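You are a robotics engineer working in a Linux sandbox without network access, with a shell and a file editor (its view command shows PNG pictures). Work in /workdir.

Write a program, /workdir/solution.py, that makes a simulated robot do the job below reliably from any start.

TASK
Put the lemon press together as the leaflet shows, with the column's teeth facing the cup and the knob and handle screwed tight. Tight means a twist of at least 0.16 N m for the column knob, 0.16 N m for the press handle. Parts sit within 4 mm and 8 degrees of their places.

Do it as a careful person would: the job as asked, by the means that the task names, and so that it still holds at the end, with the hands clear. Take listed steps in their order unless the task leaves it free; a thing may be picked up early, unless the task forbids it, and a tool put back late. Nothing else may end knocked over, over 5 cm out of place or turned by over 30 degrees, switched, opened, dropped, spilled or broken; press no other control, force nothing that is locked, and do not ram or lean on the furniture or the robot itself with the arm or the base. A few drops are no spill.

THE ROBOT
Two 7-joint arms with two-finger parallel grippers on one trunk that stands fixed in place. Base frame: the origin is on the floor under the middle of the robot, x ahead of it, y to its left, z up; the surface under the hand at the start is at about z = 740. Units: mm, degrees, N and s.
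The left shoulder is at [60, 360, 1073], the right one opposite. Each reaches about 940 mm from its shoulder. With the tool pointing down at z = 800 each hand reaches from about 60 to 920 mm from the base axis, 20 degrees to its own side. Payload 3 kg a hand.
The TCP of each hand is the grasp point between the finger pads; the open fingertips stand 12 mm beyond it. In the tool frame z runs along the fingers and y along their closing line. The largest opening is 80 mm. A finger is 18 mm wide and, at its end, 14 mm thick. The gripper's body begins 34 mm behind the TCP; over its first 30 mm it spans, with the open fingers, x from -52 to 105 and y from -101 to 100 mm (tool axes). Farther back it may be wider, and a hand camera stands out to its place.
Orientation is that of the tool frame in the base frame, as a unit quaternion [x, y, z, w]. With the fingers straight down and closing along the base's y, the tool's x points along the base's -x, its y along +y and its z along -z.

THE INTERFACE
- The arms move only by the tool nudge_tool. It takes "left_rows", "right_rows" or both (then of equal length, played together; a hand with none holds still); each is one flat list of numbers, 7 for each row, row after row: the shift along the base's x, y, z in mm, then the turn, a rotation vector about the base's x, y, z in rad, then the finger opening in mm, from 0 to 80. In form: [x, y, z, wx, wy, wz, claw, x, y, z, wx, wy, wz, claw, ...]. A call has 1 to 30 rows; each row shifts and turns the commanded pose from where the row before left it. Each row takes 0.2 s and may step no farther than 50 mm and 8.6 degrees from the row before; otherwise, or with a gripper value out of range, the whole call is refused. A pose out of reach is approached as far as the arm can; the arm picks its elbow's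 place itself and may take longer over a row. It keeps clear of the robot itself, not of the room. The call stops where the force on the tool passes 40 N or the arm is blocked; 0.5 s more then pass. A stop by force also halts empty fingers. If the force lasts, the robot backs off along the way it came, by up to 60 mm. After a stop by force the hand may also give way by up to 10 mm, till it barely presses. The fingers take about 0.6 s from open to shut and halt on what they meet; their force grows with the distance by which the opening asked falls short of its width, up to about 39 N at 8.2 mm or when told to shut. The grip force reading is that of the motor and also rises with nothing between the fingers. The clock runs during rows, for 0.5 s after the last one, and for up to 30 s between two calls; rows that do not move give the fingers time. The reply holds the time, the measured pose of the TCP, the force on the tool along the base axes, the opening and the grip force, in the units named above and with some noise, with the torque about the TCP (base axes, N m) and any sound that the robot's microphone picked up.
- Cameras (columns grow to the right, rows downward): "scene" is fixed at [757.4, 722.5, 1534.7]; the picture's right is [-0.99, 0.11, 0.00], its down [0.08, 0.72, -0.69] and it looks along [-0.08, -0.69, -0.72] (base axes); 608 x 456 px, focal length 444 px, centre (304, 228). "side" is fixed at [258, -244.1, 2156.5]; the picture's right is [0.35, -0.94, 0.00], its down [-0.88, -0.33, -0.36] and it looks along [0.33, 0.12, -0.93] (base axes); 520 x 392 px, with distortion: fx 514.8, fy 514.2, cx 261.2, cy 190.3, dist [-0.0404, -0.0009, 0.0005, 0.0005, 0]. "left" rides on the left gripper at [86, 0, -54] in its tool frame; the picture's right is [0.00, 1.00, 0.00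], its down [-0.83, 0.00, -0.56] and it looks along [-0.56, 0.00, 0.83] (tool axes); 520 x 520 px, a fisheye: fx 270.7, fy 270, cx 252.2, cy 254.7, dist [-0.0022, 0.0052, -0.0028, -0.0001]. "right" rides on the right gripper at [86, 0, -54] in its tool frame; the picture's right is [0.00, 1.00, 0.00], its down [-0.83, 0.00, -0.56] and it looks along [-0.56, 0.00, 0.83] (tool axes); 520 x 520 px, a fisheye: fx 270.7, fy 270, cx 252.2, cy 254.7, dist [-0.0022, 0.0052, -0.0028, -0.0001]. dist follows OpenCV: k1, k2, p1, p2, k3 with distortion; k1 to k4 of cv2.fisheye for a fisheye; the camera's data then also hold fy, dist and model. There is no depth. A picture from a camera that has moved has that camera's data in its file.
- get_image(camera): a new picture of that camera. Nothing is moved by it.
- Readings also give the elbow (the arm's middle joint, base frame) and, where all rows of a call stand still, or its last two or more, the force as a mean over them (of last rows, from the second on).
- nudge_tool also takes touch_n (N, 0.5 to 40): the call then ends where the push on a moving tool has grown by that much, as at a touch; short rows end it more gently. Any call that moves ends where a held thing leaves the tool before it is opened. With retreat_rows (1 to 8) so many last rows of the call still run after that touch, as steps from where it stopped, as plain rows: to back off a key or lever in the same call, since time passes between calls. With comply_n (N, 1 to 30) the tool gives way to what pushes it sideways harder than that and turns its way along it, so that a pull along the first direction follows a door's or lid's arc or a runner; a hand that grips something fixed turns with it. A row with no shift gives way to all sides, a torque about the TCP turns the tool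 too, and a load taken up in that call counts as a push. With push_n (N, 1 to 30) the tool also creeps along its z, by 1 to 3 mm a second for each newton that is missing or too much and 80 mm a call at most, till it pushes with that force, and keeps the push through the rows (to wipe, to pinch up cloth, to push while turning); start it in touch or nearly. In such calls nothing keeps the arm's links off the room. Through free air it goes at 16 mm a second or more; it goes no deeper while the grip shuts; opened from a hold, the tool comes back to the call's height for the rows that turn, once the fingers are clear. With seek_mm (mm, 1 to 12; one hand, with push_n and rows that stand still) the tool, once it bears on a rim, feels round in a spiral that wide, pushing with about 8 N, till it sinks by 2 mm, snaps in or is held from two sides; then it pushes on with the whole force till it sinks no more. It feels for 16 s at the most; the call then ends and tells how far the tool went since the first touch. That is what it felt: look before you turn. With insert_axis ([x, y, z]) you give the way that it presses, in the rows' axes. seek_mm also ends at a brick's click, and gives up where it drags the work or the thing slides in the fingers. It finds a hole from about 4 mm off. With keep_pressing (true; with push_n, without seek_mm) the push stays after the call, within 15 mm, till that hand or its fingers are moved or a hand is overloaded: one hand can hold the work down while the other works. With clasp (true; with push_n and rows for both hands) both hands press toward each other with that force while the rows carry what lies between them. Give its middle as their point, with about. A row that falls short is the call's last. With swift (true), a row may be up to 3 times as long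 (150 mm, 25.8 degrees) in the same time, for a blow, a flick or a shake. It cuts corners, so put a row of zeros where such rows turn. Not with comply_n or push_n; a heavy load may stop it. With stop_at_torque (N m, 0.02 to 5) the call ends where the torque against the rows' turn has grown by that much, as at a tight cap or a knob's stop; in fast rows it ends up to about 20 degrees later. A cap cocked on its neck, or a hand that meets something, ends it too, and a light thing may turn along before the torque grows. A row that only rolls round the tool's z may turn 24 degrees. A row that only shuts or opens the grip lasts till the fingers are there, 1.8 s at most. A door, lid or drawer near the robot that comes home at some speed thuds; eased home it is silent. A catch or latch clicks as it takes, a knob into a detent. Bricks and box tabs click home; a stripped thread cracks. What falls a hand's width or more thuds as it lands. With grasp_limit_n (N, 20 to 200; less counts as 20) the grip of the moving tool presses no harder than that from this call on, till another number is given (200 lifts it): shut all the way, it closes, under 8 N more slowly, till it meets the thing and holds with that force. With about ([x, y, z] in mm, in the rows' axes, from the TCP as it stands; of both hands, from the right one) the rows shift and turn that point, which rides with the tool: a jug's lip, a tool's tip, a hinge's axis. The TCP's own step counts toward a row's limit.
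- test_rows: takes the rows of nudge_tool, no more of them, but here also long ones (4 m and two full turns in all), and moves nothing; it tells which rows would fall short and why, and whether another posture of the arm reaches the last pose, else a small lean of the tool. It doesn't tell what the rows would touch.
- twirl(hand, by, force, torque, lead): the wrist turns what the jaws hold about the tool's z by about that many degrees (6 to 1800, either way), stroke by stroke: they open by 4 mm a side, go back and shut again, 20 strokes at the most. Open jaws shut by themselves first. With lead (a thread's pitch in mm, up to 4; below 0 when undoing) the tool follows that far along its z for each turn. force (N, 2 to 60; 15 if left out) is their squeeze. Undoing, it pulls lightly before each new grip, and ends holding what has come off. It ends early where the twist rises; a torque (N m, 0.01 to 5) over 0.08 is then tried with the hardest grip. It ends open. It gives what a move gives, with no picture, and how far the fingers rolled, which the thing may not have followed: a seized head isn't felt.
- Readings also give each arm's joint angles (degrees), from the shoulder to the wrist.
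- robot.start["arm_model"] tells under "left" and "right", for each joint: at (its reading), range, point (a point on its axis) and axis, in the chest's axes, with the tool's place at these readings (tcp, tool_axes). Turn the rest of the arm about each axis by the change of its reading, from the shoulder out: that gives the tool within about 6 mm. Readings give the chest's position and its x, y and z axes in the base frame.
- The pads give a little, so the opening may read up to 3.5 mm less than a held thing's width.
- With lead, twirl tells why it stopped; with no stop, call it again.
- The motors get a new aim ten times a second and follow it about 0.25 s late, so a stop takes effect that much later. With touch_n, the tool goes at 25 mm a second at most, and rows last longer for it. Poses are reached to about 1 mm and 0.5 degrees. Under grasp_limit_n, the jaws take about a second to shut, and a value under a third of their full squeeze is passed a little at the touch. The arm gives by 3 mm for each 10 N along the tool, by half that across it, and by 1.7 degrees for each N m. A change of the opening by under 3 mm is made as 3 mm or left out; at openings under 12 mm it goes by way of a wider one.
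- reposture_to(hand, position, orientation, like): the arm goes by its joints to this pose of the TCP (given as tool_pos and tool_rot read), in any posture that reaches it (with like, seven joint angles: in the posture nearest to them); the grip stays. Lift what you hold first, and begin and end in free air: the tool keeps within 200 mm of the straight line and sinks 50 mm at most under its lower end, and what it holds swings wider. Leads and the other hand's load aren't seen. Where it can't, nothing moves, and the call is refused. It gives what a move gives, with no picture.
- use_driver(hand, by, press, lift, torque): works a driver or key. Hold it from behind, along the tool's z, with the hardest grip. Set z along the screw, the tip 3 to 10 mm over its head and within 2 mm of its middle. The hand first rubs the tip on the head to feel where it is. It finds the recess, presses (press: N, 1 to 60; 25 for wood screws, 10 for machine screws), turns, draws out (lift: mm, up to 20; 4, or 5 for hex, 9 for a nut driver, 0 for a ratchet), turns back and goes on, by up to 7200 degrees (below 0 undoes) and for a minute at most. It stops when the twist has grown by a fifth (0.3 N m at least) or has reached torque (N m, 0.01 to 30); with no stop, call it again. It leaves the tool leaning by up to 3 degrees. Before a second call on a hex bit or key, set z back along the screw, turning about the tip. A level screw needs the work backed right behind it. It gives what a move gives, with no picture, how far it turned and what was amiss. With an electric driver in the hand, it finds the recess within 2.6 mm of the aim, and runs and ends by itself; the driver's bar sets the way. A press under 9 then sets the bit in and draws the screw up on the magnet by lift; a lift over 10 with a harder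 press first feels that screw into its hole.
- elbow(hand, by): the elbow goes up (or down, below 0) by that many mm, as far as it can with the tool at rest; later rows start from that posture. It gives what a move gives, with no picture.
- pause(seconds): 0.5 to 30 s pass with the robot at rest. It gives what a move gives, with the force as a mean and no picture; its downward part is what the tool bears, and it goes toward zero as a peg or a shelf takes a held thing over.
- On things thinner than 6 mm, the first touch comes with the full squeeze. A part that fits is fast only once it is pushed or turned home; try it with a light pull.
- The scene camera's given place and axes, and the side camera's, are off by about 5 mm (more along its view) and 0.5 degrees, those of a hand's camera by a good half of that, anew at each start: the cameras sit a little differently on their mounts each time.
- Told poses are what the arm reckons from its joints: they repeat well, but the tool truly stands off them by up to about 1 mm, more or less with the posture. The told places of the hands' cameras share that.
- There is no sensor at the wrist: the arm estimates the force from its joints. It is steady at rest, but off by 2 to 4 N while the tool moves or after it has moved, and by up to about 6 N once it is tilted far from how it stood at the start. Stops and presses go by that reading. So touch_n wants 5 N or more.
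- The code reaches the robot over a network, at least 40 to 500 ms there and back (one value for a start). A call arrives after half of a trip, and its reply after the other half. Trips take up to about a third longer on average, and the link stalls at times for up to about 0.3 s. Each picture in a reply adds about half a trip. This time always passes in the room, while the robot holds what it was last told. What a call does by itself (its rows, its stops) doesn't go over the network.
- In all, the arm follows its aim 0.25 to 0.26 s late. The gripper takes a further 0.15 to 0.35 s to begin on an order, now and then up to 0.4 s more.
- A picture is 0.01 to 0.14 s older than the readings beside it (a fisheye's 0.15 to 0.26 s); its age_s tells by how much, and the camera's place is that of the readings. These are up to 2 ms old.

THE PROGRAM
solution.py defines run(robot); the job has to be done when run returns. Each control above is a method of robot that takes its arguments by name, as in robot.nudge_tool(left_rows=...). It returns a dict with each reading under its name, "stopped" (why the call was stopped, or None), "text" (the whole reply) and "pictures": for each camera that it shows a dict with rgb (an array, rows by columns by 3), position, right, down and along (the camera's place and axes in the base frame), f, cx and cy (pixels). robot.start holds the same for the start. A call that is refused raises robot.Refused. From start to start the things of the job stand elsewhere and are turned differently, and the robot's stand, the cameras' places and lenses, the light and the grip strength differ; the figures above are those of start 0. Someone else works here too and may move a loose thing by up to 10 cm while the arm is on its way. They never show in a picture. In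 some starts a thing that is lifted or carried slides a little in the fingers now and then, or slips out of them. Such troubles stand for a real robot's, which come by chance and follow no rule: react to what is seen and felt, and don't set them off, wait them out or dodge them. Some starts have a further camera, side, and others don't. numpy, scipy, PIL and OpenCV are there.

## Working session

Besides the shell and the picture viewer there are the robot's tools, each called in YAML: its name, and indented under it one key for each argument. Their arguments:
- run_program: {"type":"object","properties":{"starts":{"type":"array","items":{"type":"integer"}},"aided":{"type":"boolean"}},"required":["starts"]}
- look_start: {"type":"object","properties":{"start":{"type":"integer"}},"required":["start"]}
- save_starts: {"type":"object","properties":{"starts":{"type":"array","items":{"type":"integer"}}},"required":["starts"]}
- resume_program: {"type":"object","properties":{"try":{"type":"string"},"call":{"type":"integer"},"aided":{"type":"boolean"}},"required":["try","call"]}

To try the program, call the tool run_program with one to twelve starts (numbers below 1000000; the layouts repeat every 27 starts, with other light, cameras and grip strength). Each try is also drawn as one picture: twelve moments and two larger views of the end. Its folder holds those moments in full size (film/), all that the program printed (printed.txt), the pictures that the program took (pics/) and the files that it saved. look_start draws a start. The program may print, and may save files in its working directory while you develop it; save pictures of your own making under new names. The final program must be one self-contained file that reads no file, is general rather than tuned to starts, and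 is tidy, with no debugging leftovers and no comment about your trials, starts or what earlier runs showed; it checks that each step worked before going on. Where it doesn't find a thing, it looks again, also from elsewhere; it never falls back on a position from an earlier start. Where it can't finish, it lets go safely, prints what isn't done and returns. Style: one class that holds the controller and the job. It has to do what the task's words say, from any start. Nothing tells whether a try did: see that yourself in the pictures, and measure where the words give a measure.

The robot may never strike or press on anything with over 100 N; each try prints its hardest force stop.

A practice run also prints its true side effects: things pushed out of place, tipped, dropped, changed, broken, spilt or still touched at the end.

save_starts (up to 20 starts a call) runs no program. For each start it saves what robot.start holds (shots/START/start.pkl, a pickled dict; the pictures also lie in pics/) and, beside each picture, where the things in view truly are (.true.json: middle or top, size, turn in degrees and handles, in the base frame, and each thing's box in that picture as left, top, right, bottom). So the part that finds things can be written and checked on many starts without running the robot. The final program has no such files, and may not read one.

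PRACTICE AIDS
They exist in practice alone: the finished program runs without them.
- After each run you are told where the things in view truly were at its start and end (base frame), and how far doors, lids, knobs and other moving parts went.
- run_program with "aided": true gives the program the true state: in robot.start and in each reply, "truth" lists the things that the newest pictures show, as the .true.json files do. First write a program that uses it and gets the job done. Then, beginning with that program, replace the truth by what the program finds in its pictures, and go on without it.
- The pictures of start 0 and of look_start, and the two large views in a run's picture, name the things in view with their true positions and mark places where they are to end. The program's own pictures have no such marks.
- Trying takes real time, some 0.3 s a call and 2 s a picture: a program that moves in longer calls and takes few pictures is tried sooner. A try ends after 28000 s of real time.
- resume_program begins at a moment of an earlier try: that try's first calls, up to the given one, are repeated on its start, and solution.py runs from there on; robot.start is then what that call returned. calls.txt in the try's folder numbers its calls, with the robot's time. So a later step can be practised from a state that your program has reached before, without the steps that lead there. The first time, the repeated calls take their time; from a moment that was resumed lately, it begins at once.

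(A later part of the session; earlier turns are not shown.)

```bash
cd /workdir; ls; ls dev src; wc -l src/*; cat mk.sh; cat src/10_geometry*
```

```text
__pycache__
at.sh
dev
lg.sh
mk.sh
pics
runs
shots
solution.py
src
start0
tab.txt
tools_tab.py
v.png
v2.png
v3.png
dev:
alib.py
ba.py
cams.pkl
e1.py
e10.py
e2.py
e3.py
e4.py
e5.py
e6.py
e7.py
e8.py
e9.py
ed.py
eng.py
geo.py
hook.py
mont.py
orth.py
rp.py
sba.py
shapes_src.txt
src_v1
sv.py
t1.py
t10.py
t11.py
t12.py
t13.py
t2.py
t3.py
t4.py
t5.py
t6.py
t7.py
t8.py
t9.py
tr.py
xlib.py
z1.py
z2.py
z3.py
z4.py
z5.py
z6.py
z7.py
z8.py
z9.py

src:
10_geometry.py
20_shapes.py
25_consts.py
30_vision.py
40_search.py
50_plan.py
60_job.py
  145 src/10_geometry.py
   72 src/20_shapes.py
    5 src/25_consts.py
  164 src/30_vision.py
   94 src/40_search.py
  206 src/50_plan.py
  671 src/60_job.py
 1357 total
#!/bin/bash
cd /workdir; cat src/*.py > solution.py
[ "$1" = final ] || cat dev/hook.py >> solution.py
python3 -m py_compile solution.py && wc solution.py
"""Assembles the lemon press with two arms, guided by the hand cameras and by touch."""
import contextlib
import itertools
import math
from collections import Counter
from types import SimpleNamespace as Record

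import cv2
import numpy as np
from scipy.spatial import ConvexHull
from scipy.spatial.transform import Rotation

HANDS = ("left", "right")
TABLE = 740.0
DOWN = np.diag([-1.0, 1.0, -1.0, 1.0])


# ---------------------------------------------------------------- poses (4 x 4 matrices, mm)

def frame(position=(0, 0, 0), turn=(0, 0, 0)):
    """The pose with this position and this rotation vector (degrees)."""
    pose = np.eye(4)
    pose[:3, :3] = Rotation.from_rotvec(np.array(turn, float), degrees=True).as_matrix()
    pose[:3, 3] = position
    return pose


def standing(x, y, z, yaw=0.0):
    return frame((x, y, z), (0, 0, yaw))


def shifted(pose, x=0.0, y=0.0, z=0.0):
    return frame((x, y, z)) @ pose


def inverse(pose):
    return np.linalg.inv(pose)


def apply(poses, points):
    return points @ np.swapaxes(poses[..., :3, :3], -1, -2) + poses[..., None, :3, 3]


def turn_of(matrix):
    return Rotation.from_matrix(matrix[:3, :3]).as_rotvec(degrees=True)


def yaw_of(pose):
    return math.degrees(math.atan2(pose[1, 0] - pose[0, 1], pose[0, 0] + pose[1, 1]))


def tilt_of(pose):
    return math.degrees(math.acos(np.clip(pose[2, 2], -1, 1)))


def lean_of(tools):
    """How many degrees the fingers are from pointing straight down."""
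    return np.degrees(np.arccos(np.clip(-tools[..., 2, 2], -1, 1)))


def wrapped(angle, period=360.0):
    return (angle + period / 2) % period - period / 2


def length(vectors):
    return np.linalg.norm(vectors, axis=-1)


def dot(a, b):
    return np.sum(a * b, -1)


def ramp(values, low, high):
    return np.clip((values - low) / (high - low), 0, 1)


def unit(vectors):
    return vectors / (length(vectors)[..., None] + 1e-9)


# ---------------------------------------------------------------- shapes

ORANGE, DARK, STEEL, WOOD, PAPER, BARE = range(6)


def loft(tone, outlines):
    """The closed surface through a loop of outlines: its triangles, and its edges with both normals."""
    a = np.array(outlines, float)
    b, d = np.roll(a, -1, 1), np.roll(a, -1, 0)
    c = np.roll(b, -1, 0)
    normal = unit(np.cross(c - a, d - b))
    faces = np.stack([a, b, c, a, c, d], 2).reshape(-1, 3, 3)
    edges = np.stack([a, b, np.roll(normal, 1, 0), normal, a, d, np.roll(normal, 1, 1), normal], 2).reshape(-1, 4, 3)
    faces = faces[length(np.cross(faces[:, 1] - faces[:, 0], faces[:, 2] - faces[:, 0])) > 1e-3]
    edges = edges[(length(edges[:, 1] - edges[:, 0]) > 1e-3) & (np.sum(edges[:, 2] * edges[:, 3], 1) < 0.9999)]
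    return Record(faces=faces, edges=edges, face_tones=np.full(len(faces), tone), edge_tones=np.full(len(edges), tone))


def turned(tone, profile, at=(0, 0), sides=32):
    """A solid of revolution; the profile lists (radius, height), going up on the outside."""
    angle = np.arange(sides) * 2 * np.pi / sides
    circle = np.c_[np.cos(angle), np.sin(angle)]
    return loft(tone, [np.c_[at + r * circle, np.full(sides, z)] for r, z in profile])


def squared(tone, profile, at=(0, 0), longer=0.0, corners=None):
    """As turned, with outlines that are rectangles: (half width in x, height), longer in y."""
    angle = np.radians(np.arange(4)[:, None] * 90 + (np.linspace(0, 90, 6) if corners else 45))
    signs = np.array([[1, 1], [-1, 1], [-1, -1], [1, -1]])[:, None]
    arcs = np.stack([np.cos(angle), np.sin(angle)], -1)
    outlines = []
    for half, z in profile:
        radii = np.minimum(np.broadcast_to(corners or 0.0, 4), half)[:, None, None]
        points = (signs * ([half, half + longer * (half > 0)] - radii) + radii * arcs).reshape(-1, 2)
        outlines.append(np.c_[at + points, np.full(len(points), z)])
    return loft(tone, outlines)


def prism(tone, outline, bottom, top):
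    """An upright prism on a convex outline that runs anticlockwise."""
    outline = np.array(outline, float)
    middle = outline * 0 + outline.mean(0)
    levels = (middle, bottom), (outline, bottom), (outline, top), (middle, top)
    return loft(tone, [np.c_[points, np.full(len(points), z)] for points, z in levels])


def box(tone, x0, x1, y0, y1, z0, z1):
    return prism(tone, [(x0, y0), (x1, y0), (x1, y1), (x0, y1)], z0, z1)


def placed(shape, pose):
    faces, edges = apply(pose, shape.faces), shape.edges @ pose[:3, :3].T
    edges[:, :2] += pose[:3, 3]
    return Record(**{**vars(shape), "faces": faces if np.linalg.det(pose) > 0 else faces[:, ::-1], "edges": edges})


def joined(*shapes):
    return Record(**{key: np.concatenate([vars(shape)[key] for shape in shapes]) for key in vars(shapes[0])})


def wire(*paths):
    """A shape that is nothing but lines through these points."""
    ends = np.concatenate([np.stack([path[:-1], path[1:]], 1) for path in paths])
    edges = np.concatenate([ends, np.broadcast_to([[1, 0, 0], [-1, 0, 0]], ends.shape)], 1)
    return Record(faces=np.zeros((0, 3, 3)), edges=edges, face_tones=np.zeros(0, int), edge_tones=np.full(len(edges), PAPER))
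```

```bash
cd /workdir; cat src/60_job*
```

```text
# ---------------------------------------------------------------- the controller and the job

SEARCH_ORDER = ("leaflet", "foot", "block", "arm", "head", "strainer", "funnel", "cup", "column", "handle", "spring",
                "knob")
STATIONS = dict(left=((560, 290, 80), (640, 470, 20), (790, 280, 50), (660, 90, 80)),        # x, y and finger gap
                right=((560, -250, 80), (640, -360, 20), (770, -260, 50), (660, -60, 80)))
GOOD_MATCH, POOR_MATCH = 0.45, 0.35
ON_TABLE = (2, 0.3, 0.01, 2)                                    # the doubt about a thing that has been found
PROBES = ((0, 0), (0, 0), (1.5, 0), (-1.5, 0), (0, 1.5), (0, -1.5))
PITCH, TIGHT = 1.25, 0.16
MOST_TRIES = 9


class LemonPressJob:
    """Moves one part at a time, as the state of the table calls for.

    An InterruptedError tells that a move went wrong: everything is then looked at anew. A RuntimeError ends the job.
    """

    def __init__(self, robot):
        self.robot = robot
        self.readings = dict(robot.start)
        self.gaps = dict.fromkeys(HANDS, 80.0)
        self.mounts = {}                                        # each hand's camera in its tool frame
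        self.table = np.ones(GRID.shape[:2], bool)
        self.poses = {}                                         # the things that are found and not held
        self.fitted = {}                                        # the parts on the foot, in its frame
        self.riders = dict(foot=self.fitted, block=dict(IN_BLOCK))
        self.site = None                                        # where the foot is to stand
        self.held = None
        self.tries = Counter()                                  # how often a hand has gone for each part
        self.doubted = set()                                    # the things that once seemed to have been moved

    # ------------------------------------------------------------ moving

    def call(self, control, **arguments):
        """Uses one of the robot's controls. Returns why it was stopped, or None."""
        reply = getattr(self.robot, control)(**arguments)
        self.readings.update(reply)
        if self.held and reply["stopped"]:
            self.readings.update(self.robot.pause(seconds=1))
        if self.held and self.readings[self.held.hand + "_finger_gap"] < 2.5:
            name, self.held = self.held.name, None
            raise InterruptedError(f"the {name} slipped out of the fingers")
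        return reply["stopped"]

    def tool(self, hand):
        turn = Rotation.from_quat(self.readings[hand + "_tool_rot"]).as_rotvec(degrees=True)
        return frame(self.readings[hand + "_tool_pos"], turn)

    def miss(self, hand, goal):
        """How far the tool is from a goal: the larger of the mm and the degrees."""
        error = inverse(goal) @ self.tool(hand)
        return max(length(error[:3, 3]), length(turn_of(error)))

    def move(self, hand, goal, step=40.0, turn_step=7.0, **options):
        """Goes straight to the goal. Returns why the arm was stopped, or None."""
        for _ in range(6):
            way = between(hand, self.tool(hand), goal, step, turn_step)
            stopped = self.call("nudge_tool", **{hand + "_rows": rows_along([*way, goal][:31], self.gaps[hand])}, **options)
            if stopped or len(way) <= 30:
                break
        return stopped

    def settle(self, hand, goal, tries=3):
        for _ in range(tries):
            if self.miss(hand, goal) < 0.6 or self.move(hand, goal, 10):
                break

    def set_gap(self, hand, gap):
        self.gaps[hand] = min(gap, 80.0)
        self.call("nudge_tool", **{hand + "_rows": [0.0] * 6 + [self.gaps[hand]]})

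    def obstacles(self, poses):
        """The height map of these things, with a wall beyond the table's ends and back."""
        within = widened(np.logical_or.accumulate(self.table[::-1])[::-1].astype(np.uint8), 32)
        return np.maximum(height_map(poses), np.where(within, 0, TABLE + 200)).astype(np.float32)

    def clear_levels(self, hand, poses):
        """The height to which each of these tool poses must rise for the arm, with what it holds, to be clear."""
        groups, floor = list(body_points(hand, poses, self.gaps[hand])), TABLE + 55
        if self.held:
            groups.append(apply(poses @ self.held.pose, CLOUDS[self.held.name][::3]))
            floor = TABLE if self.held.name == "foot" else floor
        limit = np.maximum(widened(self.obstacles(self.poses), 16), floor) + 14
        lacking = np.max([(limit[cells_of(points)] - points[..., 2]).max(-1) for points in groups], 0)
        return poses[:, 2, 3] + np.maximum(lacking, 0)

    def travel(self, hand, goal, stay_up=False):
        """Goes up, across and down to the goal, keeping low for as long as it can. Returns whether it got there."""
        way = between(hand, self.tool(hand), goal, 12, 6)
        way[:, 2, 3] = way[0, 2, 3]
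        levels = np.maximum.accumulate(self.clear_levels(hand, way))
        top = max(levels[-1], goal[2, 3])
        climb = np.argmax(np.maximum(top - levels - 25, 0) * np.arange(len(way)))
        legs = [(way[0], levels[climb]), (way[climb], levels[climb])] if climb > 3 else []
        legs += [(way[climb if legs else 0], top), (goal, top)] + [(goal, goal[2, 3])] * (not stay_up)
        heavy = self.held and self.held.name == "foot"          # its sway alone may stop the arm
        step = 12 if heavy else 25 if self.held else 40
        for pose, level in legs:
            leg = shifted(pose, z=level - pose[2, 3])
            for _ in range(3 if heavy else 1):
                if self.miss(hand, leg) < 2 or not self.move(hand, leg, step):
                    break
            if self.miss(hand, leg) > 9:
                return False
        return True

    def go(self, hand, goal, stay_up=False):
        if not self.travel(hand, goal, stay_up):
            raise InterruptedError(f"the {hand} hand was held up on its way")

    def park(self, hand):
        rest = standing(420, 370 * SIDE[hand] + 30, TABLE + 350) @ DOWN
        if self.miss(hand, rest) > 10:
            level = max(TABLE + 290, height_map(without(self.poses, "leaflet")).max() + 60)
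            self.move(hand, shifted(self.tool(hand), z=max(0, level - self.tool(hand)[2, 3])))
            self.call("reposture_to", hand=hand, position=rest[:3, 3].tolist(), orientation=[0, 1, 0, 0],
                      like=list(self.robot.start[hand + "_joint angles"]))

    def reaches(self, hand, poses):
        """Whether the robot reckons that the tool gets through these poses, in this order."""
        poses = [self.tool(hand), *poses]
        way = [poses[0]] + [pose for a, b in zip(poses, poses[1:]) for pose in between(hand, a, b, 200, 45)[1:]]
        return "fall short" not in self.robot.test_rows(**{hand + "_rows": rows_along(way[:31], 80)})["text"]

    # ------------------------------------------------------------ seeing

    def look(self, hand):
        self.call("get_image", camera=hand)
        picture, tool = self.readings["pictures"][hand], self.tool(hand)
        return Record(rgb=picture["rgb"].astype(np.float32), hand=hand, tool=tool, dist=list(picture["dist"]),
                      gap=self.readings[hand + "_finger_gap"], eye=tool @ self.mounts.get(hand, CAMERA_MOUNT),
                      focal=np.array([picture["f"], picture["fy"]]), centre=np.array([picture["cx"], picture["cy"]]))

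    def look_about(self, hand, pose):
        """Views from either side of a pose, as low as is safe."""
        sides = [pose @ frame((0, side, 0)) for side in (-50, 50)]
        return [self.look(hand) for side in sides if self.travel(hand, side, stay_up=True)]

    def look_round_press(self, hand):
        """Slanting views of the press from three sides."""
        middle = (self.poses["foot"] @ frame((0, -45, 115)))[:3, 3]
        facing = math.degrees(math.atan2(*(middle - SHOULDERS[hand])[1::-1]))
        poses = np.array([standing(*middle, facing + yaw) @ frame((-105, 0, 80)) @ DOWN for yaw in (-70, 0, 70)])
        self.gaps[hand] = 80.0
        poses[:, 2, 3] = self.clear_levels(hand, poses)
        return [self.look(hand) for pose in poses if self.travel(hand, pose)]

    def calibrate(self, hand, views):
        """Finds how the camera sits on its mount, from where it sees its own fingers."""
        sights = [(Record(**{**vars(view), "eye": CAMERA_MOUNT}), both_fingers(FINGER_LINES, view.gap), [])
                  for view in views]
        result = fit(sights, CAMERA_MOUNT, (1.9, 1.9, 4.5, 0.2, 0.2, 0.2), 20)
        if result.match >= GOOD_MATCH:
            self.mounts[hand] = inverse(result.motion) @ CAMERA_MOUNT
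            for view in views:
                view.eye = view.tool @ self.mounts[hand]

    def blockers(self, view, name):
        """The triangles that may hide a thing in a view: the hand, what it holds, and the other things."""
        faces = [apply(view.tool, joined(PALM, both_fingers(FINGER, view.gap)).faces)]
        if self.held and self.held.name != name:
            faces.append(apply(view.tool @ self.held.pose, SHAPES[self.held.name].faces))
        return faces + [apply(pose, SHAPES[other].faces) for other, pose in self.poses.items() if other != name]

    def with_riders(self, name):
        riders = self.riders.get(name, {})
        return joined(SHAPES[name], *(placed(SHAPES[rider], pose) for rider, pose in riders.items()))

    def free_things(self):
        return [name for name in SEARCH_ORDER if all(name not in riders for riders in self.riders.values())]

    def put(self, name, pose):
        self.poses[name] = pose
        for base, riders in self.riders.items():
            if name == base:
                self.poses.update({rider: pose @ relative for rider, relative in riders.items()})
            elif name in riders:
                riders[name] = inverse(self.poses[base]) @ pose

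    def forget(self, name):
        """Drops what is known of the place of a thing that stands free, and of what it carries."""
        if name in self.free_things():
            self.poses = without(self.poses, name, *self.riders.get(name, ()))

    def measure(self, name, pose, views, spread, reach, shape=None):
        """Fits a thing's shape to views. The spread is the doubt sideways, upward, in tilt and in yaw."""
        sideways, upward, tilt, yaw = spread
        axes = pose
        if tilt_of(pose) > 15:
            axes, upward, tilt = frame(apply(pose, CLOUDS[name]).mean(0)), max(upward, 1), max(tilt, 2)
        elif name in PARTS and PARTS[name].is_round:
            yaw = 0.01
        sights = [(view, placed(shape or SHAPES[name], pose), self.blockers(view, name)) for view in views]
        result = fit(sights, axes, (sideways, sideways, upward, tilt, tilt, yaw), reach)
        result.pose = result.motion @ pose
        return result

    def locate(self, name, views, spread, reach=12):
        """Corrects the pose of a thing, if the views show it about where it was thought to be. Returns the match."""
        result = self.measure(name, self.poses[name], views, spread, reach)
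        if result.match >= GOOD_MATCH:
            self.put(name, result.pose)
            if name == "column" and name not in self.fitted:
                self.find_teeth(views)
        return result.match

    def find_teeth(self, views):
        """Turns the column's pose to the side that shows teeth, or else away from those that are seen to be smooth."""
        sides = [self.poses["column"] @ standing(0, 0, 0, yaw) for yaw in SQUARE]
        seen = np.fmax.reduce([[stripes(view, side, self.blockers(view, "column")) for side in sides] for view in views])
        self.put("column", sides[np.argmax(np.where(np.isnan(seen), 0.02, seen))])

    def locate_held(self, view):
        """Corrects the pose of the held part in the hand, in which it may have slid down or swung."""
        held = self.held
        blockers = [apply(inverse(view.tool), faces) for faces in self.blockers(view, held.name)]
        in_tool = Record(**{**vars(view), "eye": inverse(view.tool) @ view.eye})

        def attempt(pose, spread, reach, bonus=0.0):
            result = fit([(in_tool, placed(SHAPES[held.name], pose), blockers)], np.eye(4), spread, reach)
            return Record(pose=result.motion @ pose, match=result.match, merit=result.match + bonus)

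        results = [attempt(held.pose, (0.8, 0.5, 0.8, 0.6, 1.5, 0.8), 8, 0.05), attempt(held.pose, (3, 1, 4, 1, 6, 1.5), 30)]
        if max(result.match for result in results) < held.match - 0.1:
            results += [attempt(frame(-slide * view.tool[2, :3], (0, swing, 0)) @ held.pose, (3, 1, 3, 1, 6, 1.5), 24, -0.05)
                        for slide in (0, 8, 16, 24) for swing in (-18, 0, 18)]
        best = max(results, key=lambda result: result.merit)
        if best.match >= POOR_MATCH:
            held.pose, held.match = best.pose, best.match

    def watch(self, view):
        """Checks that a view shows the things nearby where they were."""
        for name in self.free_things():
            if name not in self.doubted and length(self.poses[name][:2, 3] - view.tool[:2, 3]) < 260:
                result = self.measure(name, self.poses[name], [view], ON_TABLE, 6)
                if result.seen > 0.5 and result.match < POOR_MATCH:
                    self.doubted.add(name)
                    raise InterruptedError(f"the {name} is not where it was")

    def find_on_press(self, name, views):
        """The best fit of a part at its seat. The strainer may also have tipped in the funnel."""
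        seat = seat_of(name, self.poses)
        seated = self.measure(name, seat, views, (1.5, 2.5, 2, 2), 16)
        tipped = [self.measure(name, seat @ tip, views, (2, 1.5, 4, 8), 8) for tip in TIPPED if name == "strainer"]
        return max([seated, *tipped], key=lambda result: result.match + 0.06 * (result is seated))

    def search(self, name, volume, views):
        """Looks all over the table for a thing, by colour first and then by its edges, and then on the press."""
        shape = self.with_riders(name)
        free = widened(height_map(self.poses) + ~self.table, 4) == 0
        results = []
        for rest in [np.eye(4)] + (rests(name) if self.tries[name] and name != "foot" else []):
            yaws = np.arange(0, 360, 8.0)
            if name == "leaflet":
                free, yaws = free | True, np.arange(-135, -44, 3.0)
            elif name in PARTS and PARTS[name].is_round and abs(rest[2, 2]) > 0.99:
                yaws = yaws[:1]
            for place in likely_places(volume, placed(LIDDED.get(name, shape), rest), yaws, free, 6):
                near = nearest(views, place)
                pose = self.measure(name, place @ rest, near, (8, 0.1, 0.01, 7), 20, shape).pose
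                results.append(self.measure(name, pose, near, ON_TABLE, 6, shape))
        if self.tries[name] and self.base_is_ready(name):
            results.append(self.find_on_press(name, nearest(views, self.poses["foot"])))
< truncated lines 268-391 >
...            price += 30
            if name != "foot":
                price += cheapest(self.seating_plans(name, at_turn_of(name, there, self.site)), 30)
            lying, aslant = options[:, 2, 2] < 0.75, options[:, 2, 2] < 0.99
            prices.extend(price + 4 * aslant + lying * (20 + 10 * options[:, 0, 2]))
            goals = np.concatenate([goals, options])
            ranks[length(spots[:, :2, 3] - spots[index, :2, 3]) + 40 * length(spots[:, 0, :2] - spots[index, 0, :2]) < 55] = np.inf
        prices = np.where(room_about(apply(goals, CLOUDS[name][::20]), taken) > 12, prices, np.inf)
        return self.plans(name, goals, {**others, name: pose}, prices, held=self.held)

    def feasible(self, plans):
        """The first of the plans that the robot's own reckoning agrees with; a later one after many tries."""
        plans = plans[7 * max(0, self.tries[plans[0].name] - 2):] or plans if plans else plans
        for plan in plans[:3] + plans[3:120:6]:
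            put = plan.goal @ plan.hold
            level = max(plan.pick[2, 3] + 50, put[2, 3] + plan.rise)
            over = [shifted(pose, z=level - pose[2, 3]) for pose in (plan.pick, put)]
            if self.reaches(plan.hand, [over[0], plan.pick, *over, put]):
                return plan
        return None

    def movable_things(self, *apart_from):
        names = self.loose_parts() + ["foot"] * (not self.fitted)
        return [name for name in names if name not in apart_from]

    def hindrances(self, name):
        """What had best be moved before a part is grasped."""
        near = sorted(self.movable_things(name), key=lambda other: length((self.poses[other] - self.poses[name])[:2, 3]))
        best, least = (), self.grasp_cost(name, self.poses)
        for group in (group for count in (1, 2, 3) for group in itertools.combinations(near[:5], count)):
            bother = sum(DETOUR[other] for other in group) / 3
            cost = bother + self.grasp_cost(name, without(self.poses, *group)) if bother < least else np.inf
            best, least = (group, cost) if cost < least else (best, least)
        return sorted(best, key=lambda other: self.grasp_cost(other, self.poses) + DETOUR[other] / 3)

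    def clearing_plan(self, name):
        """The move that frees the way to a part, if it needs one."""
        return next(filter(None, (self.feasible(self.aside_plans(other, name)) for other in self.hindrances(name))), None)

    def crossed_by(self, sites):
        """For each site of the foot, which of the loose parts are in its way."""
        loose = [name for name in self.loose_parts() if name not in self.riders["block"]]
        rooms = [room_about(apply(sites, FOOTPRINT), height_map({name: self.poses[name]}) > 0) for name in loose]
        return [list(itertools.compress(loose, room < 14)) for room in np.transpose(rooms)]

    def site_cost(self, site, in_the_way):
        """What it would cost to bring the foot to a site and to build the press there."""
        poses = without(self.poses, *in_the_way)
        cost = 0 if np.allclose(site, poses["foot"]) else cheapest(self.plans("foot", site[None], poses), np.inf) / 2
        for name in STEPS[1:]:
            if name in poses:
                cost += cheapest(self.seating_plans(name, at_turn_of(name, poses, site)), DETOUR[name])
        return cost

    def choose_site(self):
        """Where both hands can best work on the foot."""
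        sites = np.concatenate([[self.poses["foot"]], lattice(range(590, 800, 22), range(-154, 199, 22), range(0, 360, 20))])
        outlines, crossed = apply(sites, FOOTPRINT), [[]] + self.crossed_by(sites[1:])
        price = 1 + length(outlines - outlines[0]).mean(1) / 60 + [6 * len(names) for names in crossed]
        fixed = without(self.poses, *(name for name in STEPS if name not in self.riders["block"]))
        price[room_about(outlines, height_map(fixed) + ~self.table > 0) < 12] = np.inf
        price[0] = 0
        ranks = price.copy()
        for name in STEPS[1:]:
            spec = PARTS[name]
            goals = (sites @ spec.seat)[:, None, None] @ spins(name, 90)[:, None]
            costs = [np.full(len(sites), DETOUR[name])]
            for hand in HANDS:
                holds, cost = self.grips(name, hand, self.poses, name in SCREWED)
                costs.append((cost[:8] + reach_cost(hand, goals @ holds[:8], spec.entry + 20)).min((1, 2), initial=np.inf))
            ranks += np.min(costs, 0)
        over_stud = (sites @ PARTS["handle"].seat)[:, None] @ grasps((0, 0, 100), SQUARE, 0)
        ranks += np.minimum(*(reach_cost(hand, over_stud, 40).min(1) for hand in HANDS))
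        ranks[0] = 0 if np.isfinite(ranks[0]) else np.inf
        options = []
        for _ in range(16):
            index = ranks.argmin()
            options.append((price[index] + self.site_cost(sites[index], crossed[index]), index))
            ranks[length(outlines - outlines[index]).mean(1) < 28 * (index > 0) + 1e-6] = np.inf
        return sites[min(options)[1]]

    def preparations(self):
        """The moves that come before the next step: fetching what would be out of reach, and placing the foot."""
        if self.site is None:
            self.site = self.choose_site()
        if self.fitted or length(apply(self.site, FOOTPRINT) - apply(self.poses["foot"], FOOTPRINT)).mean() < 14:
            self.site = self.poses["foot"]
        in_the_way = [] if self.site is self.poses["foot"] else self.crossed_by(self.site[None])[0]
        for name in self.loose_parts():
            alone = at_turn_of(name, without(self.poses, *self.movable_things(name)), self.site)
            if name in in_the_way or name != self.loose_parts()[0] and self.grasp_cost(name, alone) > HARD:
                yield self.clearing_plan(name) or self.feasible(self.aside_plans(name))
        if self.site is not self.poses["foot"] and not in_the_way:
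            yield self.feasible(self.plans("foot", self.site[None], self.poses)) or self.clearing_plan("foot")
        self.site = self.poses["foot"]

    def next_plan(self):
        """The move that is due, going by where everything now is."""
        if self.held:
            return self.feasible(self.aside_plans(self.held.name))
        name = self.loose_parts()[0]
        over_it = [other for other in STEPS[STEPS.index(name):] if other in self.fitted and other != "spring"]
        if over_it:
            return self.feasible(self.aside_plans(over_it[-1]))
        plan = next(filter(None, self.preparations()), None)
        plan = plan or self.clearing_plan(name) or self.feasible(self.seating_plans(name, self.poses))
        if not plan and name == "column":                       # it stands safest in the foot, till it is turned there
            turned_seats = seat_of(name, self.poses) @ np.array([standing(0, 0, 0, yaw) for yaw in SQUARE])
            plan = self.feasible(self.plans(name, turned_seats, self.poses, base="foot"))
        return plan or self.feasible(self.aside_plans(name))

    # ------------------------------------------------------------ handling

    def grasp(self, plan):
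        """Shuts the fingers on a part, after a look at its neighbours and a close look at it."""
        name, hand, spec = plan.name, plan.hand, PARTS[plan.name]
        self.gaps[hand] = spec.opening
        self.go(hand, shifted(plan.pick, z=55), stay_up=True)
        self.watch(self.look(hand))
        self.go(hand, shifted(plan.pick, z=55))
        if self.locate(name, [self.look(hand)], (4, 0.3, 0.3, 3), 20) < GOOD_MATCH:
            self.forget(name)
            raise InterruptedError(f"the {name} is not where it was")
        pick = self.poses[name] @ plan.hold
        if length((pick - plan.pick)[:3, 3]) > 25 or length(turn_of(inverse(pick) @ plan.pick)) > 25:
            raise InterruptedError(f"the {name} stands otherwise than was thought")
        self.settle(hand, shifted(pick, z=30))
        self.move(hand, pick, 5, touch_n=8)
        if self.tool(hand)[2, 3] < pick[2, 3] + 3:
            self.settle(hand, pick, 2)
            self.set_gap(hand, 0)
        if abs(self.readings[hand + "_finger_gap"] - spec.width) > 4:
            self.set_gap(hand, spec.opening)
            self.move(hand, shifted(pick, z=55), 9)
            self.forget(name)
            raise InterruptedError(f"the fingers missed the {name}")

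    def lift(self, plan):
        name, hand = plan.name, plan.hand
        in_hand = inverse(self.tool(hand)) @ self.poses.pop(name)
        self.held = Record(name=name, hand=hand, pose=shifted(in_hand, y=-(in_hand @ plan.hold)[1, 3]), match=0.65)
        if name in self.fitted and name in SCREWED:
            self.unscrew(hand)
        for riders in self.riders.values():
            riders.pop(name, None)
        self.move(hand, shifted(self.tool(hand), z=45 if name == "column" else 22), 6)
        self.locate_held(self.look(hand))

    def lower(self, plan):
        """Brings the held part down on its base, or on the table, feeling about if it does not go all the way."""
        name, hand, base, spec = plan.name, plan.hand, plan.base, PARTS[plan.name]
        rise, depth = (spec.entry - spec.let_go + 7, 3) if base else (10 if name == "foot" else 25, 14)
        on_base = inverse(self.poses[base] if base else np.eye(4)) @ plan.goal

        def tool_at(*offset):
            return (self.poses[base] if base else np.eye(4)) @ shifted(on_base, *offset) @ inverse(self.held.pose)

        def is_down():
            middle = inverse(self.tool(hand) @ self.held.pose) @ self.tool(hand)
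            return (self.tool(hand) - tool_at(0, 0, 0) @ self.held.pose @ middle)[2, 3] < spec.slack

        views = self.look_about(hand, tool_at(0, 0, rise)) if base else []
        for offset in PROBES:
            self.go(hand, tool_at(0, 0, rise + 8))
            views.append(self.look(hand))
            for view in views[:-4:-1][::-1]:
                self.locate_held(view)
            if base and self.locate(base, views, (1.5, 0.8, 0.7, 1.2)) < POOR_MATCH:
                raise InterruptedError(f"the {base} is not where it was")
            self.settle(hand, tool_at(*offset, rise), 4 if base else 1)
            self.move(hand, tool_at(*offset, -depth), 4, touch_n=24 if name == "foot" else 7)
            if not is_down():
                self.locate_held(self.look(hand))
            if is_down():
                return
            self.move(hand, tool_at(*offset, rise), 6)
            views = []
        raise InterruptedError(f"the {name} does not go down")

    def let_go(self):
        """Opens the fingers a little and draws the hand up."""
        (name, hand), self.held = (self.held.name, self.held.hand), None
        self.set_gap(hand, max(self.readings[hand + "_finger_gap"], PARTS[name].width) + 9)
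        self.move(hand, shifted(self.tool(hand), z=45), 9)

    def roll(self, hand, angle, turn_step, lead=0.0):
        """Rolls the tool about its own axis. Returns the torque against a turn that tightens."""
        self.move(hand, self.tool(hand) @ frame((0, 0, lead * angle / 360), (0, 0, angle)), turn_step=turn_step)
        return -dot(self.readings[hand + "_torque"], self.tool(hand)[:3, 2])

    def screw_down(self, name, hand):
        """Runs the knob or the handle down its thread, slowly at the end, lest the jolt there throw the strainer.

        The torque reading is rough, so the twist is a mean over a turn and a half of the wrist, less that of idle turns.
        """
        self.call("twirl", hand=hand, by=900, force=20, torque=0.3, lead=PITCH)
        idle, loaded = [], []
        for stroke in range(24):
            self.set_gap(hand, PARTS[name].width + 12)
            self.roll(hand, posture(hand, self.tool(hand)).roll - 60, 8)
            if stroke == 0:
                idle = [self.roll(hand, 10, 4) for _ in range(12)]
                continue
            self.set_gap(hand, 0)
            loaded += [self.roll(hand, 24, 4, PITCH) for _ in range(5)]
            self.roll(hand, -2, 2)
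            if len(loaded) >= 10 and np.mean(loaded[-10:]) - np.mean(idle) >= TIGHT:
                return True
        return False

    def unscrew(self, hand):
        for _ in range(5):
            if "come off" in (self.call("twirl", hand=hand, by=-900, force=60, lead=-PITCH) or ""):
                return
        self.let_go()
        raise RuntimeError("a screwed part that has to come off again does not")

    def carry_out(self, plan):
        """Moves a part as planned, and looks where it then is."""
        name, hand = plan.name, plan.hand
        screwing = plan.base and name in SCREWED
        if not self.held:
            self.grasp(plan)
            if screwing and self.in_place(name, above=10):
                self.held = Record(name=name, hand=hand, pose=inverse(self.tool(hand)) @ self.poses.pop(name))
            else:
                self.lift(plan)
                self.lower(plan)
        else:
            self.lower(plan)
        tight = screwing and self.screw_down(name, hand)
        pose = self.tool(hand) @ self.held.pose
        self.let_go()
        if plan.base:
            pose = self.poses[plan.base] @ plan.on_base if False else plan.goal @ frame((0, 0, -PARTS[name].let_go))
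        self.put(name, pose)
        views = self.look_about(hand, self.tool(hand)) + (self.look_round_press(hand) if plan.base else [])
        self.park(hand)
        if not views or self.locate(name, views, (1.5, 1.5, 2, 2), 16) < GOOD_MATCH:
            self.forget(name)
            raise InterruptedError(f"the {name} is not where it was put")
        if plan.base:
            self.take_stock(views, name if tight else None)

    # ------------------------------------------------------------ the job

    def assemble(self):
        unsure = True
        while self.loose_parts():
            if unsure and not self.held:
                self.survey()
                unsure = False
                continue
            plan = self.next_plan()
            if not plan or self.tries[plan.name] >= MOST_TRIES:
                raise RuntimeError(f"there is no way to fit the {self.loose_parts()[0]}")
            self.tries[plan.name] += 1
            try:
                self.carry_out(plan)
            except InterruptedError as trouble:
                print(f"Looking again: {trouble}.")
                unsure = True
                if not self.held:
                    self.park(plan.hand)

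    def run(self):
        try:
            self.assemble()
            print("The press is put together.")
        except (RuntimeError, self.robot.Refused) as trouble:
            print(f"Stopped: {trouble}. Not fitted: {', '.join(self.loose_parts())}.")
        with contextlib.suppress(InterruptedError):
            if self.held:
                self.move(self.held.hand, shifted(self.tool(self.held.hand), z=-350), 4, touch_n=8)
                self.let_go()
        for hand in HANDS:
            self.park(hand)


def run(robot):
    LemonPressJob(robot).run()
```

```bash
cd /workdir; sed -n 262,398p src/60_job.py
```

```text
            for place in likely_places(volume, placed(LIDDED.get(name, shape), rest), yaws, free, 6):
                near = nearest(views, place)
                pose = self.measure(name, place @ rest, near, (8, 0.1, 0.01, 7), 20, shape).pose
                results.append(self.measure(name, pose, near, ON_TABLE, 6, shape))
        if self.tries[name] and self.base_is_ready(name):
            results.append(self.find_on_press(name, nearest(views, self.poses["foot"])))
        best = max(results, key=lambda result: result.match + 0.03 * (tilt_of(result.pose) < 15))
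        if best.match >= GOOD_MATCH:
            self.put(name, best.pose)
            self.locate(name, nearest(views, best.pose), ON_TABLE, 4)

    def survey(self):
        """Looks over the table with both hands, from new places each round, till everything is found."""
        for shift in ((0, 0), (-50, 40), (10, -45)):
            views = []
            for hand, other in (HANDS, HANDS[::-1]):
                self.park(other)
                for x, y, gap in STATIONS[hand]:
                    self.gaps[hand] = gap
                    self.travel(hand, shifted(standing(x, y, TABLE + 300), *shift) @ DOWN, stay_up=True)
                    views.append(self.look(hand))
                if hand not in self.mounts:
                    self.calibrate(hand, [view for view in views if view.hand == hand])
            volume = tone_volume(views)
            self.table = table_top(volume)
            if self.fitted and "foot" in self.poses:
                views += self.look_round_press(hand)
            self.park(hand)
            for name in self.free_things():
                if name in self.poses and self.locate(name, nearest(views, self.poses[name]), ON_TABLE, 6) < GOOD_MATCH:
                    self.forget(name)
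            for name in self.free_things():
                if name not in self.poses:
                    self.search(name, volume, views)
            missing = [name for name in SHAPES if name not in self.poses]
            missing += [f"fingers of the {hand} hand" for hand in HANDS if hand not in self.mounts]
            if not missing:
                return self.take_stock(nearest(views, self.poses["foot"]))
        raise RuntimeError("the cameras did not find the " + " and the ".join(missing))

    # ------------------------------------------------------------ the state of the press

    def loose_parts(self):
        return [name for name in STEPS[1:] if name not in self.fitted]

    def base_is_ready(self, name):
        return "foot" in self.poses and PARTS[name].base in ("foot", *self.fitted)

    def in_place(self, name, above=0):
        """Whether a part sits in its place, or up to so much higher."""
        if not self.base_is_ready(name):
            return False
        error = inverse(seat_of(name, self.poses)) @ self.poses[name]
        angle = tilt_of(error) if PARTS[name].is_round else length(turn_of(error))
        return length(error[:3, 3] - [0, 0, np.clip(error[2, 3], 0, above)]) < 4 and angle < 7

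    def take_stock(self, views, tightened=None):
        """Counts the parts that are in place as fitted. A jolt may have tipped the strainer since it was."""
        if "strainer" in self.fitted:
            result = self.find_on_press("strainer", views)
            if result.match >= GOOD_MATCH and tilt_of(result.pose) > 15:
                del self.fitted["strainer"]
                self.put("strainer", result.pose)
        for name in self.loose_parts():
            if self.in_place(name) and (name not in SCREWED or name == tightened):
                self.fitted[name] = inverse(self.poses["foot"]) @ self.poses[name]

    # ------------------------------------------------------------ planning

    def grips(self, name, hand, poses, upright=False):
        """The best holds in which a hand can take a part from among these things, and what each costs."""
        spec = PARTS[name]
        picks = poses[name] @ spec.holds[(lean_of(spec.holds) < 1) | (not upright)]
        cost = np.zeros(len(picks))
        if spec.is_round and not upright:                       # at a stretch, the fingers' very ends will do
            short = picks.copy()
            short[:, :2, 3] -= 12 * picks[:, :2, 2]
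            picks, cost = np.concatenate([picks, short]), np.r_[cost, cost + 3]
        lifts = np.maximum(TABLE + 2 - lowest(picks, FINGERTIPS), 0)
        picks[:, 2, 3] += lifts
        cost = cost + lifts / 3 + reach_cost(hand, picks, 60)
        usable = np.isfinite(cost) & (lifts < 9) & (abs(picks[:, 2, 1]) < 0.25) & (lean_of(picks) < 52)
        groups = body_points(hand, picks[usable], spec.opening)
        cost = cost[usable] + crowding(groups, self.obstacles(without(poses, name)))
        cost[np.isinf(crowding(groups[1:], height_map({name: poses[name]})))] = np.inf
        best = np.argsort(cost)[:min(40, np.sum(cost < TOO_HARD))]
        return inverse(poses[name]) @ picks[usable][best], cost[best]

    def grasp_cost(self, name, poses):
        return min(self.grips(name, hand, poses)[1].min(initial=np.inf) for hand in HANDS)

    def plans(self, name, goals, poses, prices=0.0, base=None, held=None):
        """Ways to bring a part to one of the goals with one grasp, or with the one that it is held in; cheapest first."""
        spec, heights = PARTS[name], self.obstacles(without(poses, name))
        rise = spec.entry - spec.let_go + 20 if base else 40
        plans = []
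        for hand in [held.hand] if held else HANDS:
            holds, cost = (inverse(held.pose)[None], 0) if held else self.grips(name, hand, poses, base and name in SCREWED)
            puts = goals[:, None] @ holds
            rolling = abs(posture(hand, puts).roll - posture(hand, poses[name] @ holds).roll) / 300
            cost = cost + np.reshape(prices, (-1, 1)) + rolling + reach_cost(hand, puts, rise)
            best = np.unravel_index(np.argsort(cost, None)[:min(400, np.isfinite(cost).sum())], cost.shape)
            cost = cost[best] + crowding(body_points(hand, puts[best], spec.width + 8), heights)
            plans += [Record(name=name, hand=hand, pick=poses[name] @ holds[j], hold=holds[j], goal=goals[i], base=base,
                             rise=rise, cost=total) for i, j, total in zip(*best, cost) if np.isfinite(total)]
        return sorted(plans, key=lambda plan: plan.cost)

    def seating_plans(self, name, poses):
        spec = PARTS[name]
        goals = seat_of(name, poses) @ frame((0, 0, spec.let_go)) @ spins(name, 15)
        return self.plans(name, goals, poses, base=spec.base)

    def aside_plans(self, name, for_part=None):
        """Ways to set a part on a free spot from which it can be seated, and where it is out of another's way."""
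        others = without(self.poses, name)
        pose = self.tool(self.held.hand) @ self.held.pose if self.held else self.poses[name]
        taken = height_map(others) + height_map({"foot": self.site}) + ~self.table > 0
        spots = lattice(range(580, 800, 25), range(-350, 476, 25), [0] if PARTS[name].is_round else range(0, 360, 45))
        room = room_about(apply(spots, CLOUDS[name][::20]), taken)
        reach = np.min([length(spots[:, :2, 3] - SHOULDERS[hand][:2]) for hand in HANDS], 0)
        ranks = np.where(room > 15, 4 * ramp(room, 70, 15) + 4 * ramp(reach, 680, 800), np.inf)
        ranks += length(spots[:, :2, 3] - pose[:2, 3]) / 200
        ways = (spins(name, 30)[:, None] @ stances(name, pose)).reshape(-1, 4, 4)
        goals, prices = np.zeros((0, 4, 4)), []
        while len(goals) < 24 * len(ways) and np.isfinite(ranks.min()):
            index = ranks.argmin()
            there, options = {**others, name: spots[index]}, spots[index] @ ways
            price = ranks[index]
            if for_part and self.grasp_cost(for_part, without(there, *self.movable_things(name, for_part))) > HARD:
                price += 30
            if name != "foot":
                price += cheapest(self.seating_plans(name, at_turn_of(name, there, self.site)), 30)
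            lying, aslant = options[:, 2, 2] < 0.75, options[:, 2, 2] < 0.99
            prices.extend(price + 4 * aslant + lying * (20 + 10 * options[:, 0, 2]))
            goals = np.concatenate([goals, options])
            ranks[length(spots[:, :2, 3] - spots[index, :2, 3]) + 40 * length(spots[:, 0, :2] - spots[index, 0, :2]) < 55] = np.inf
        prices = np.where(room_about(apply(goals, CLOUDS[name][::20]), taken) > 12, prices, np.inf)
```

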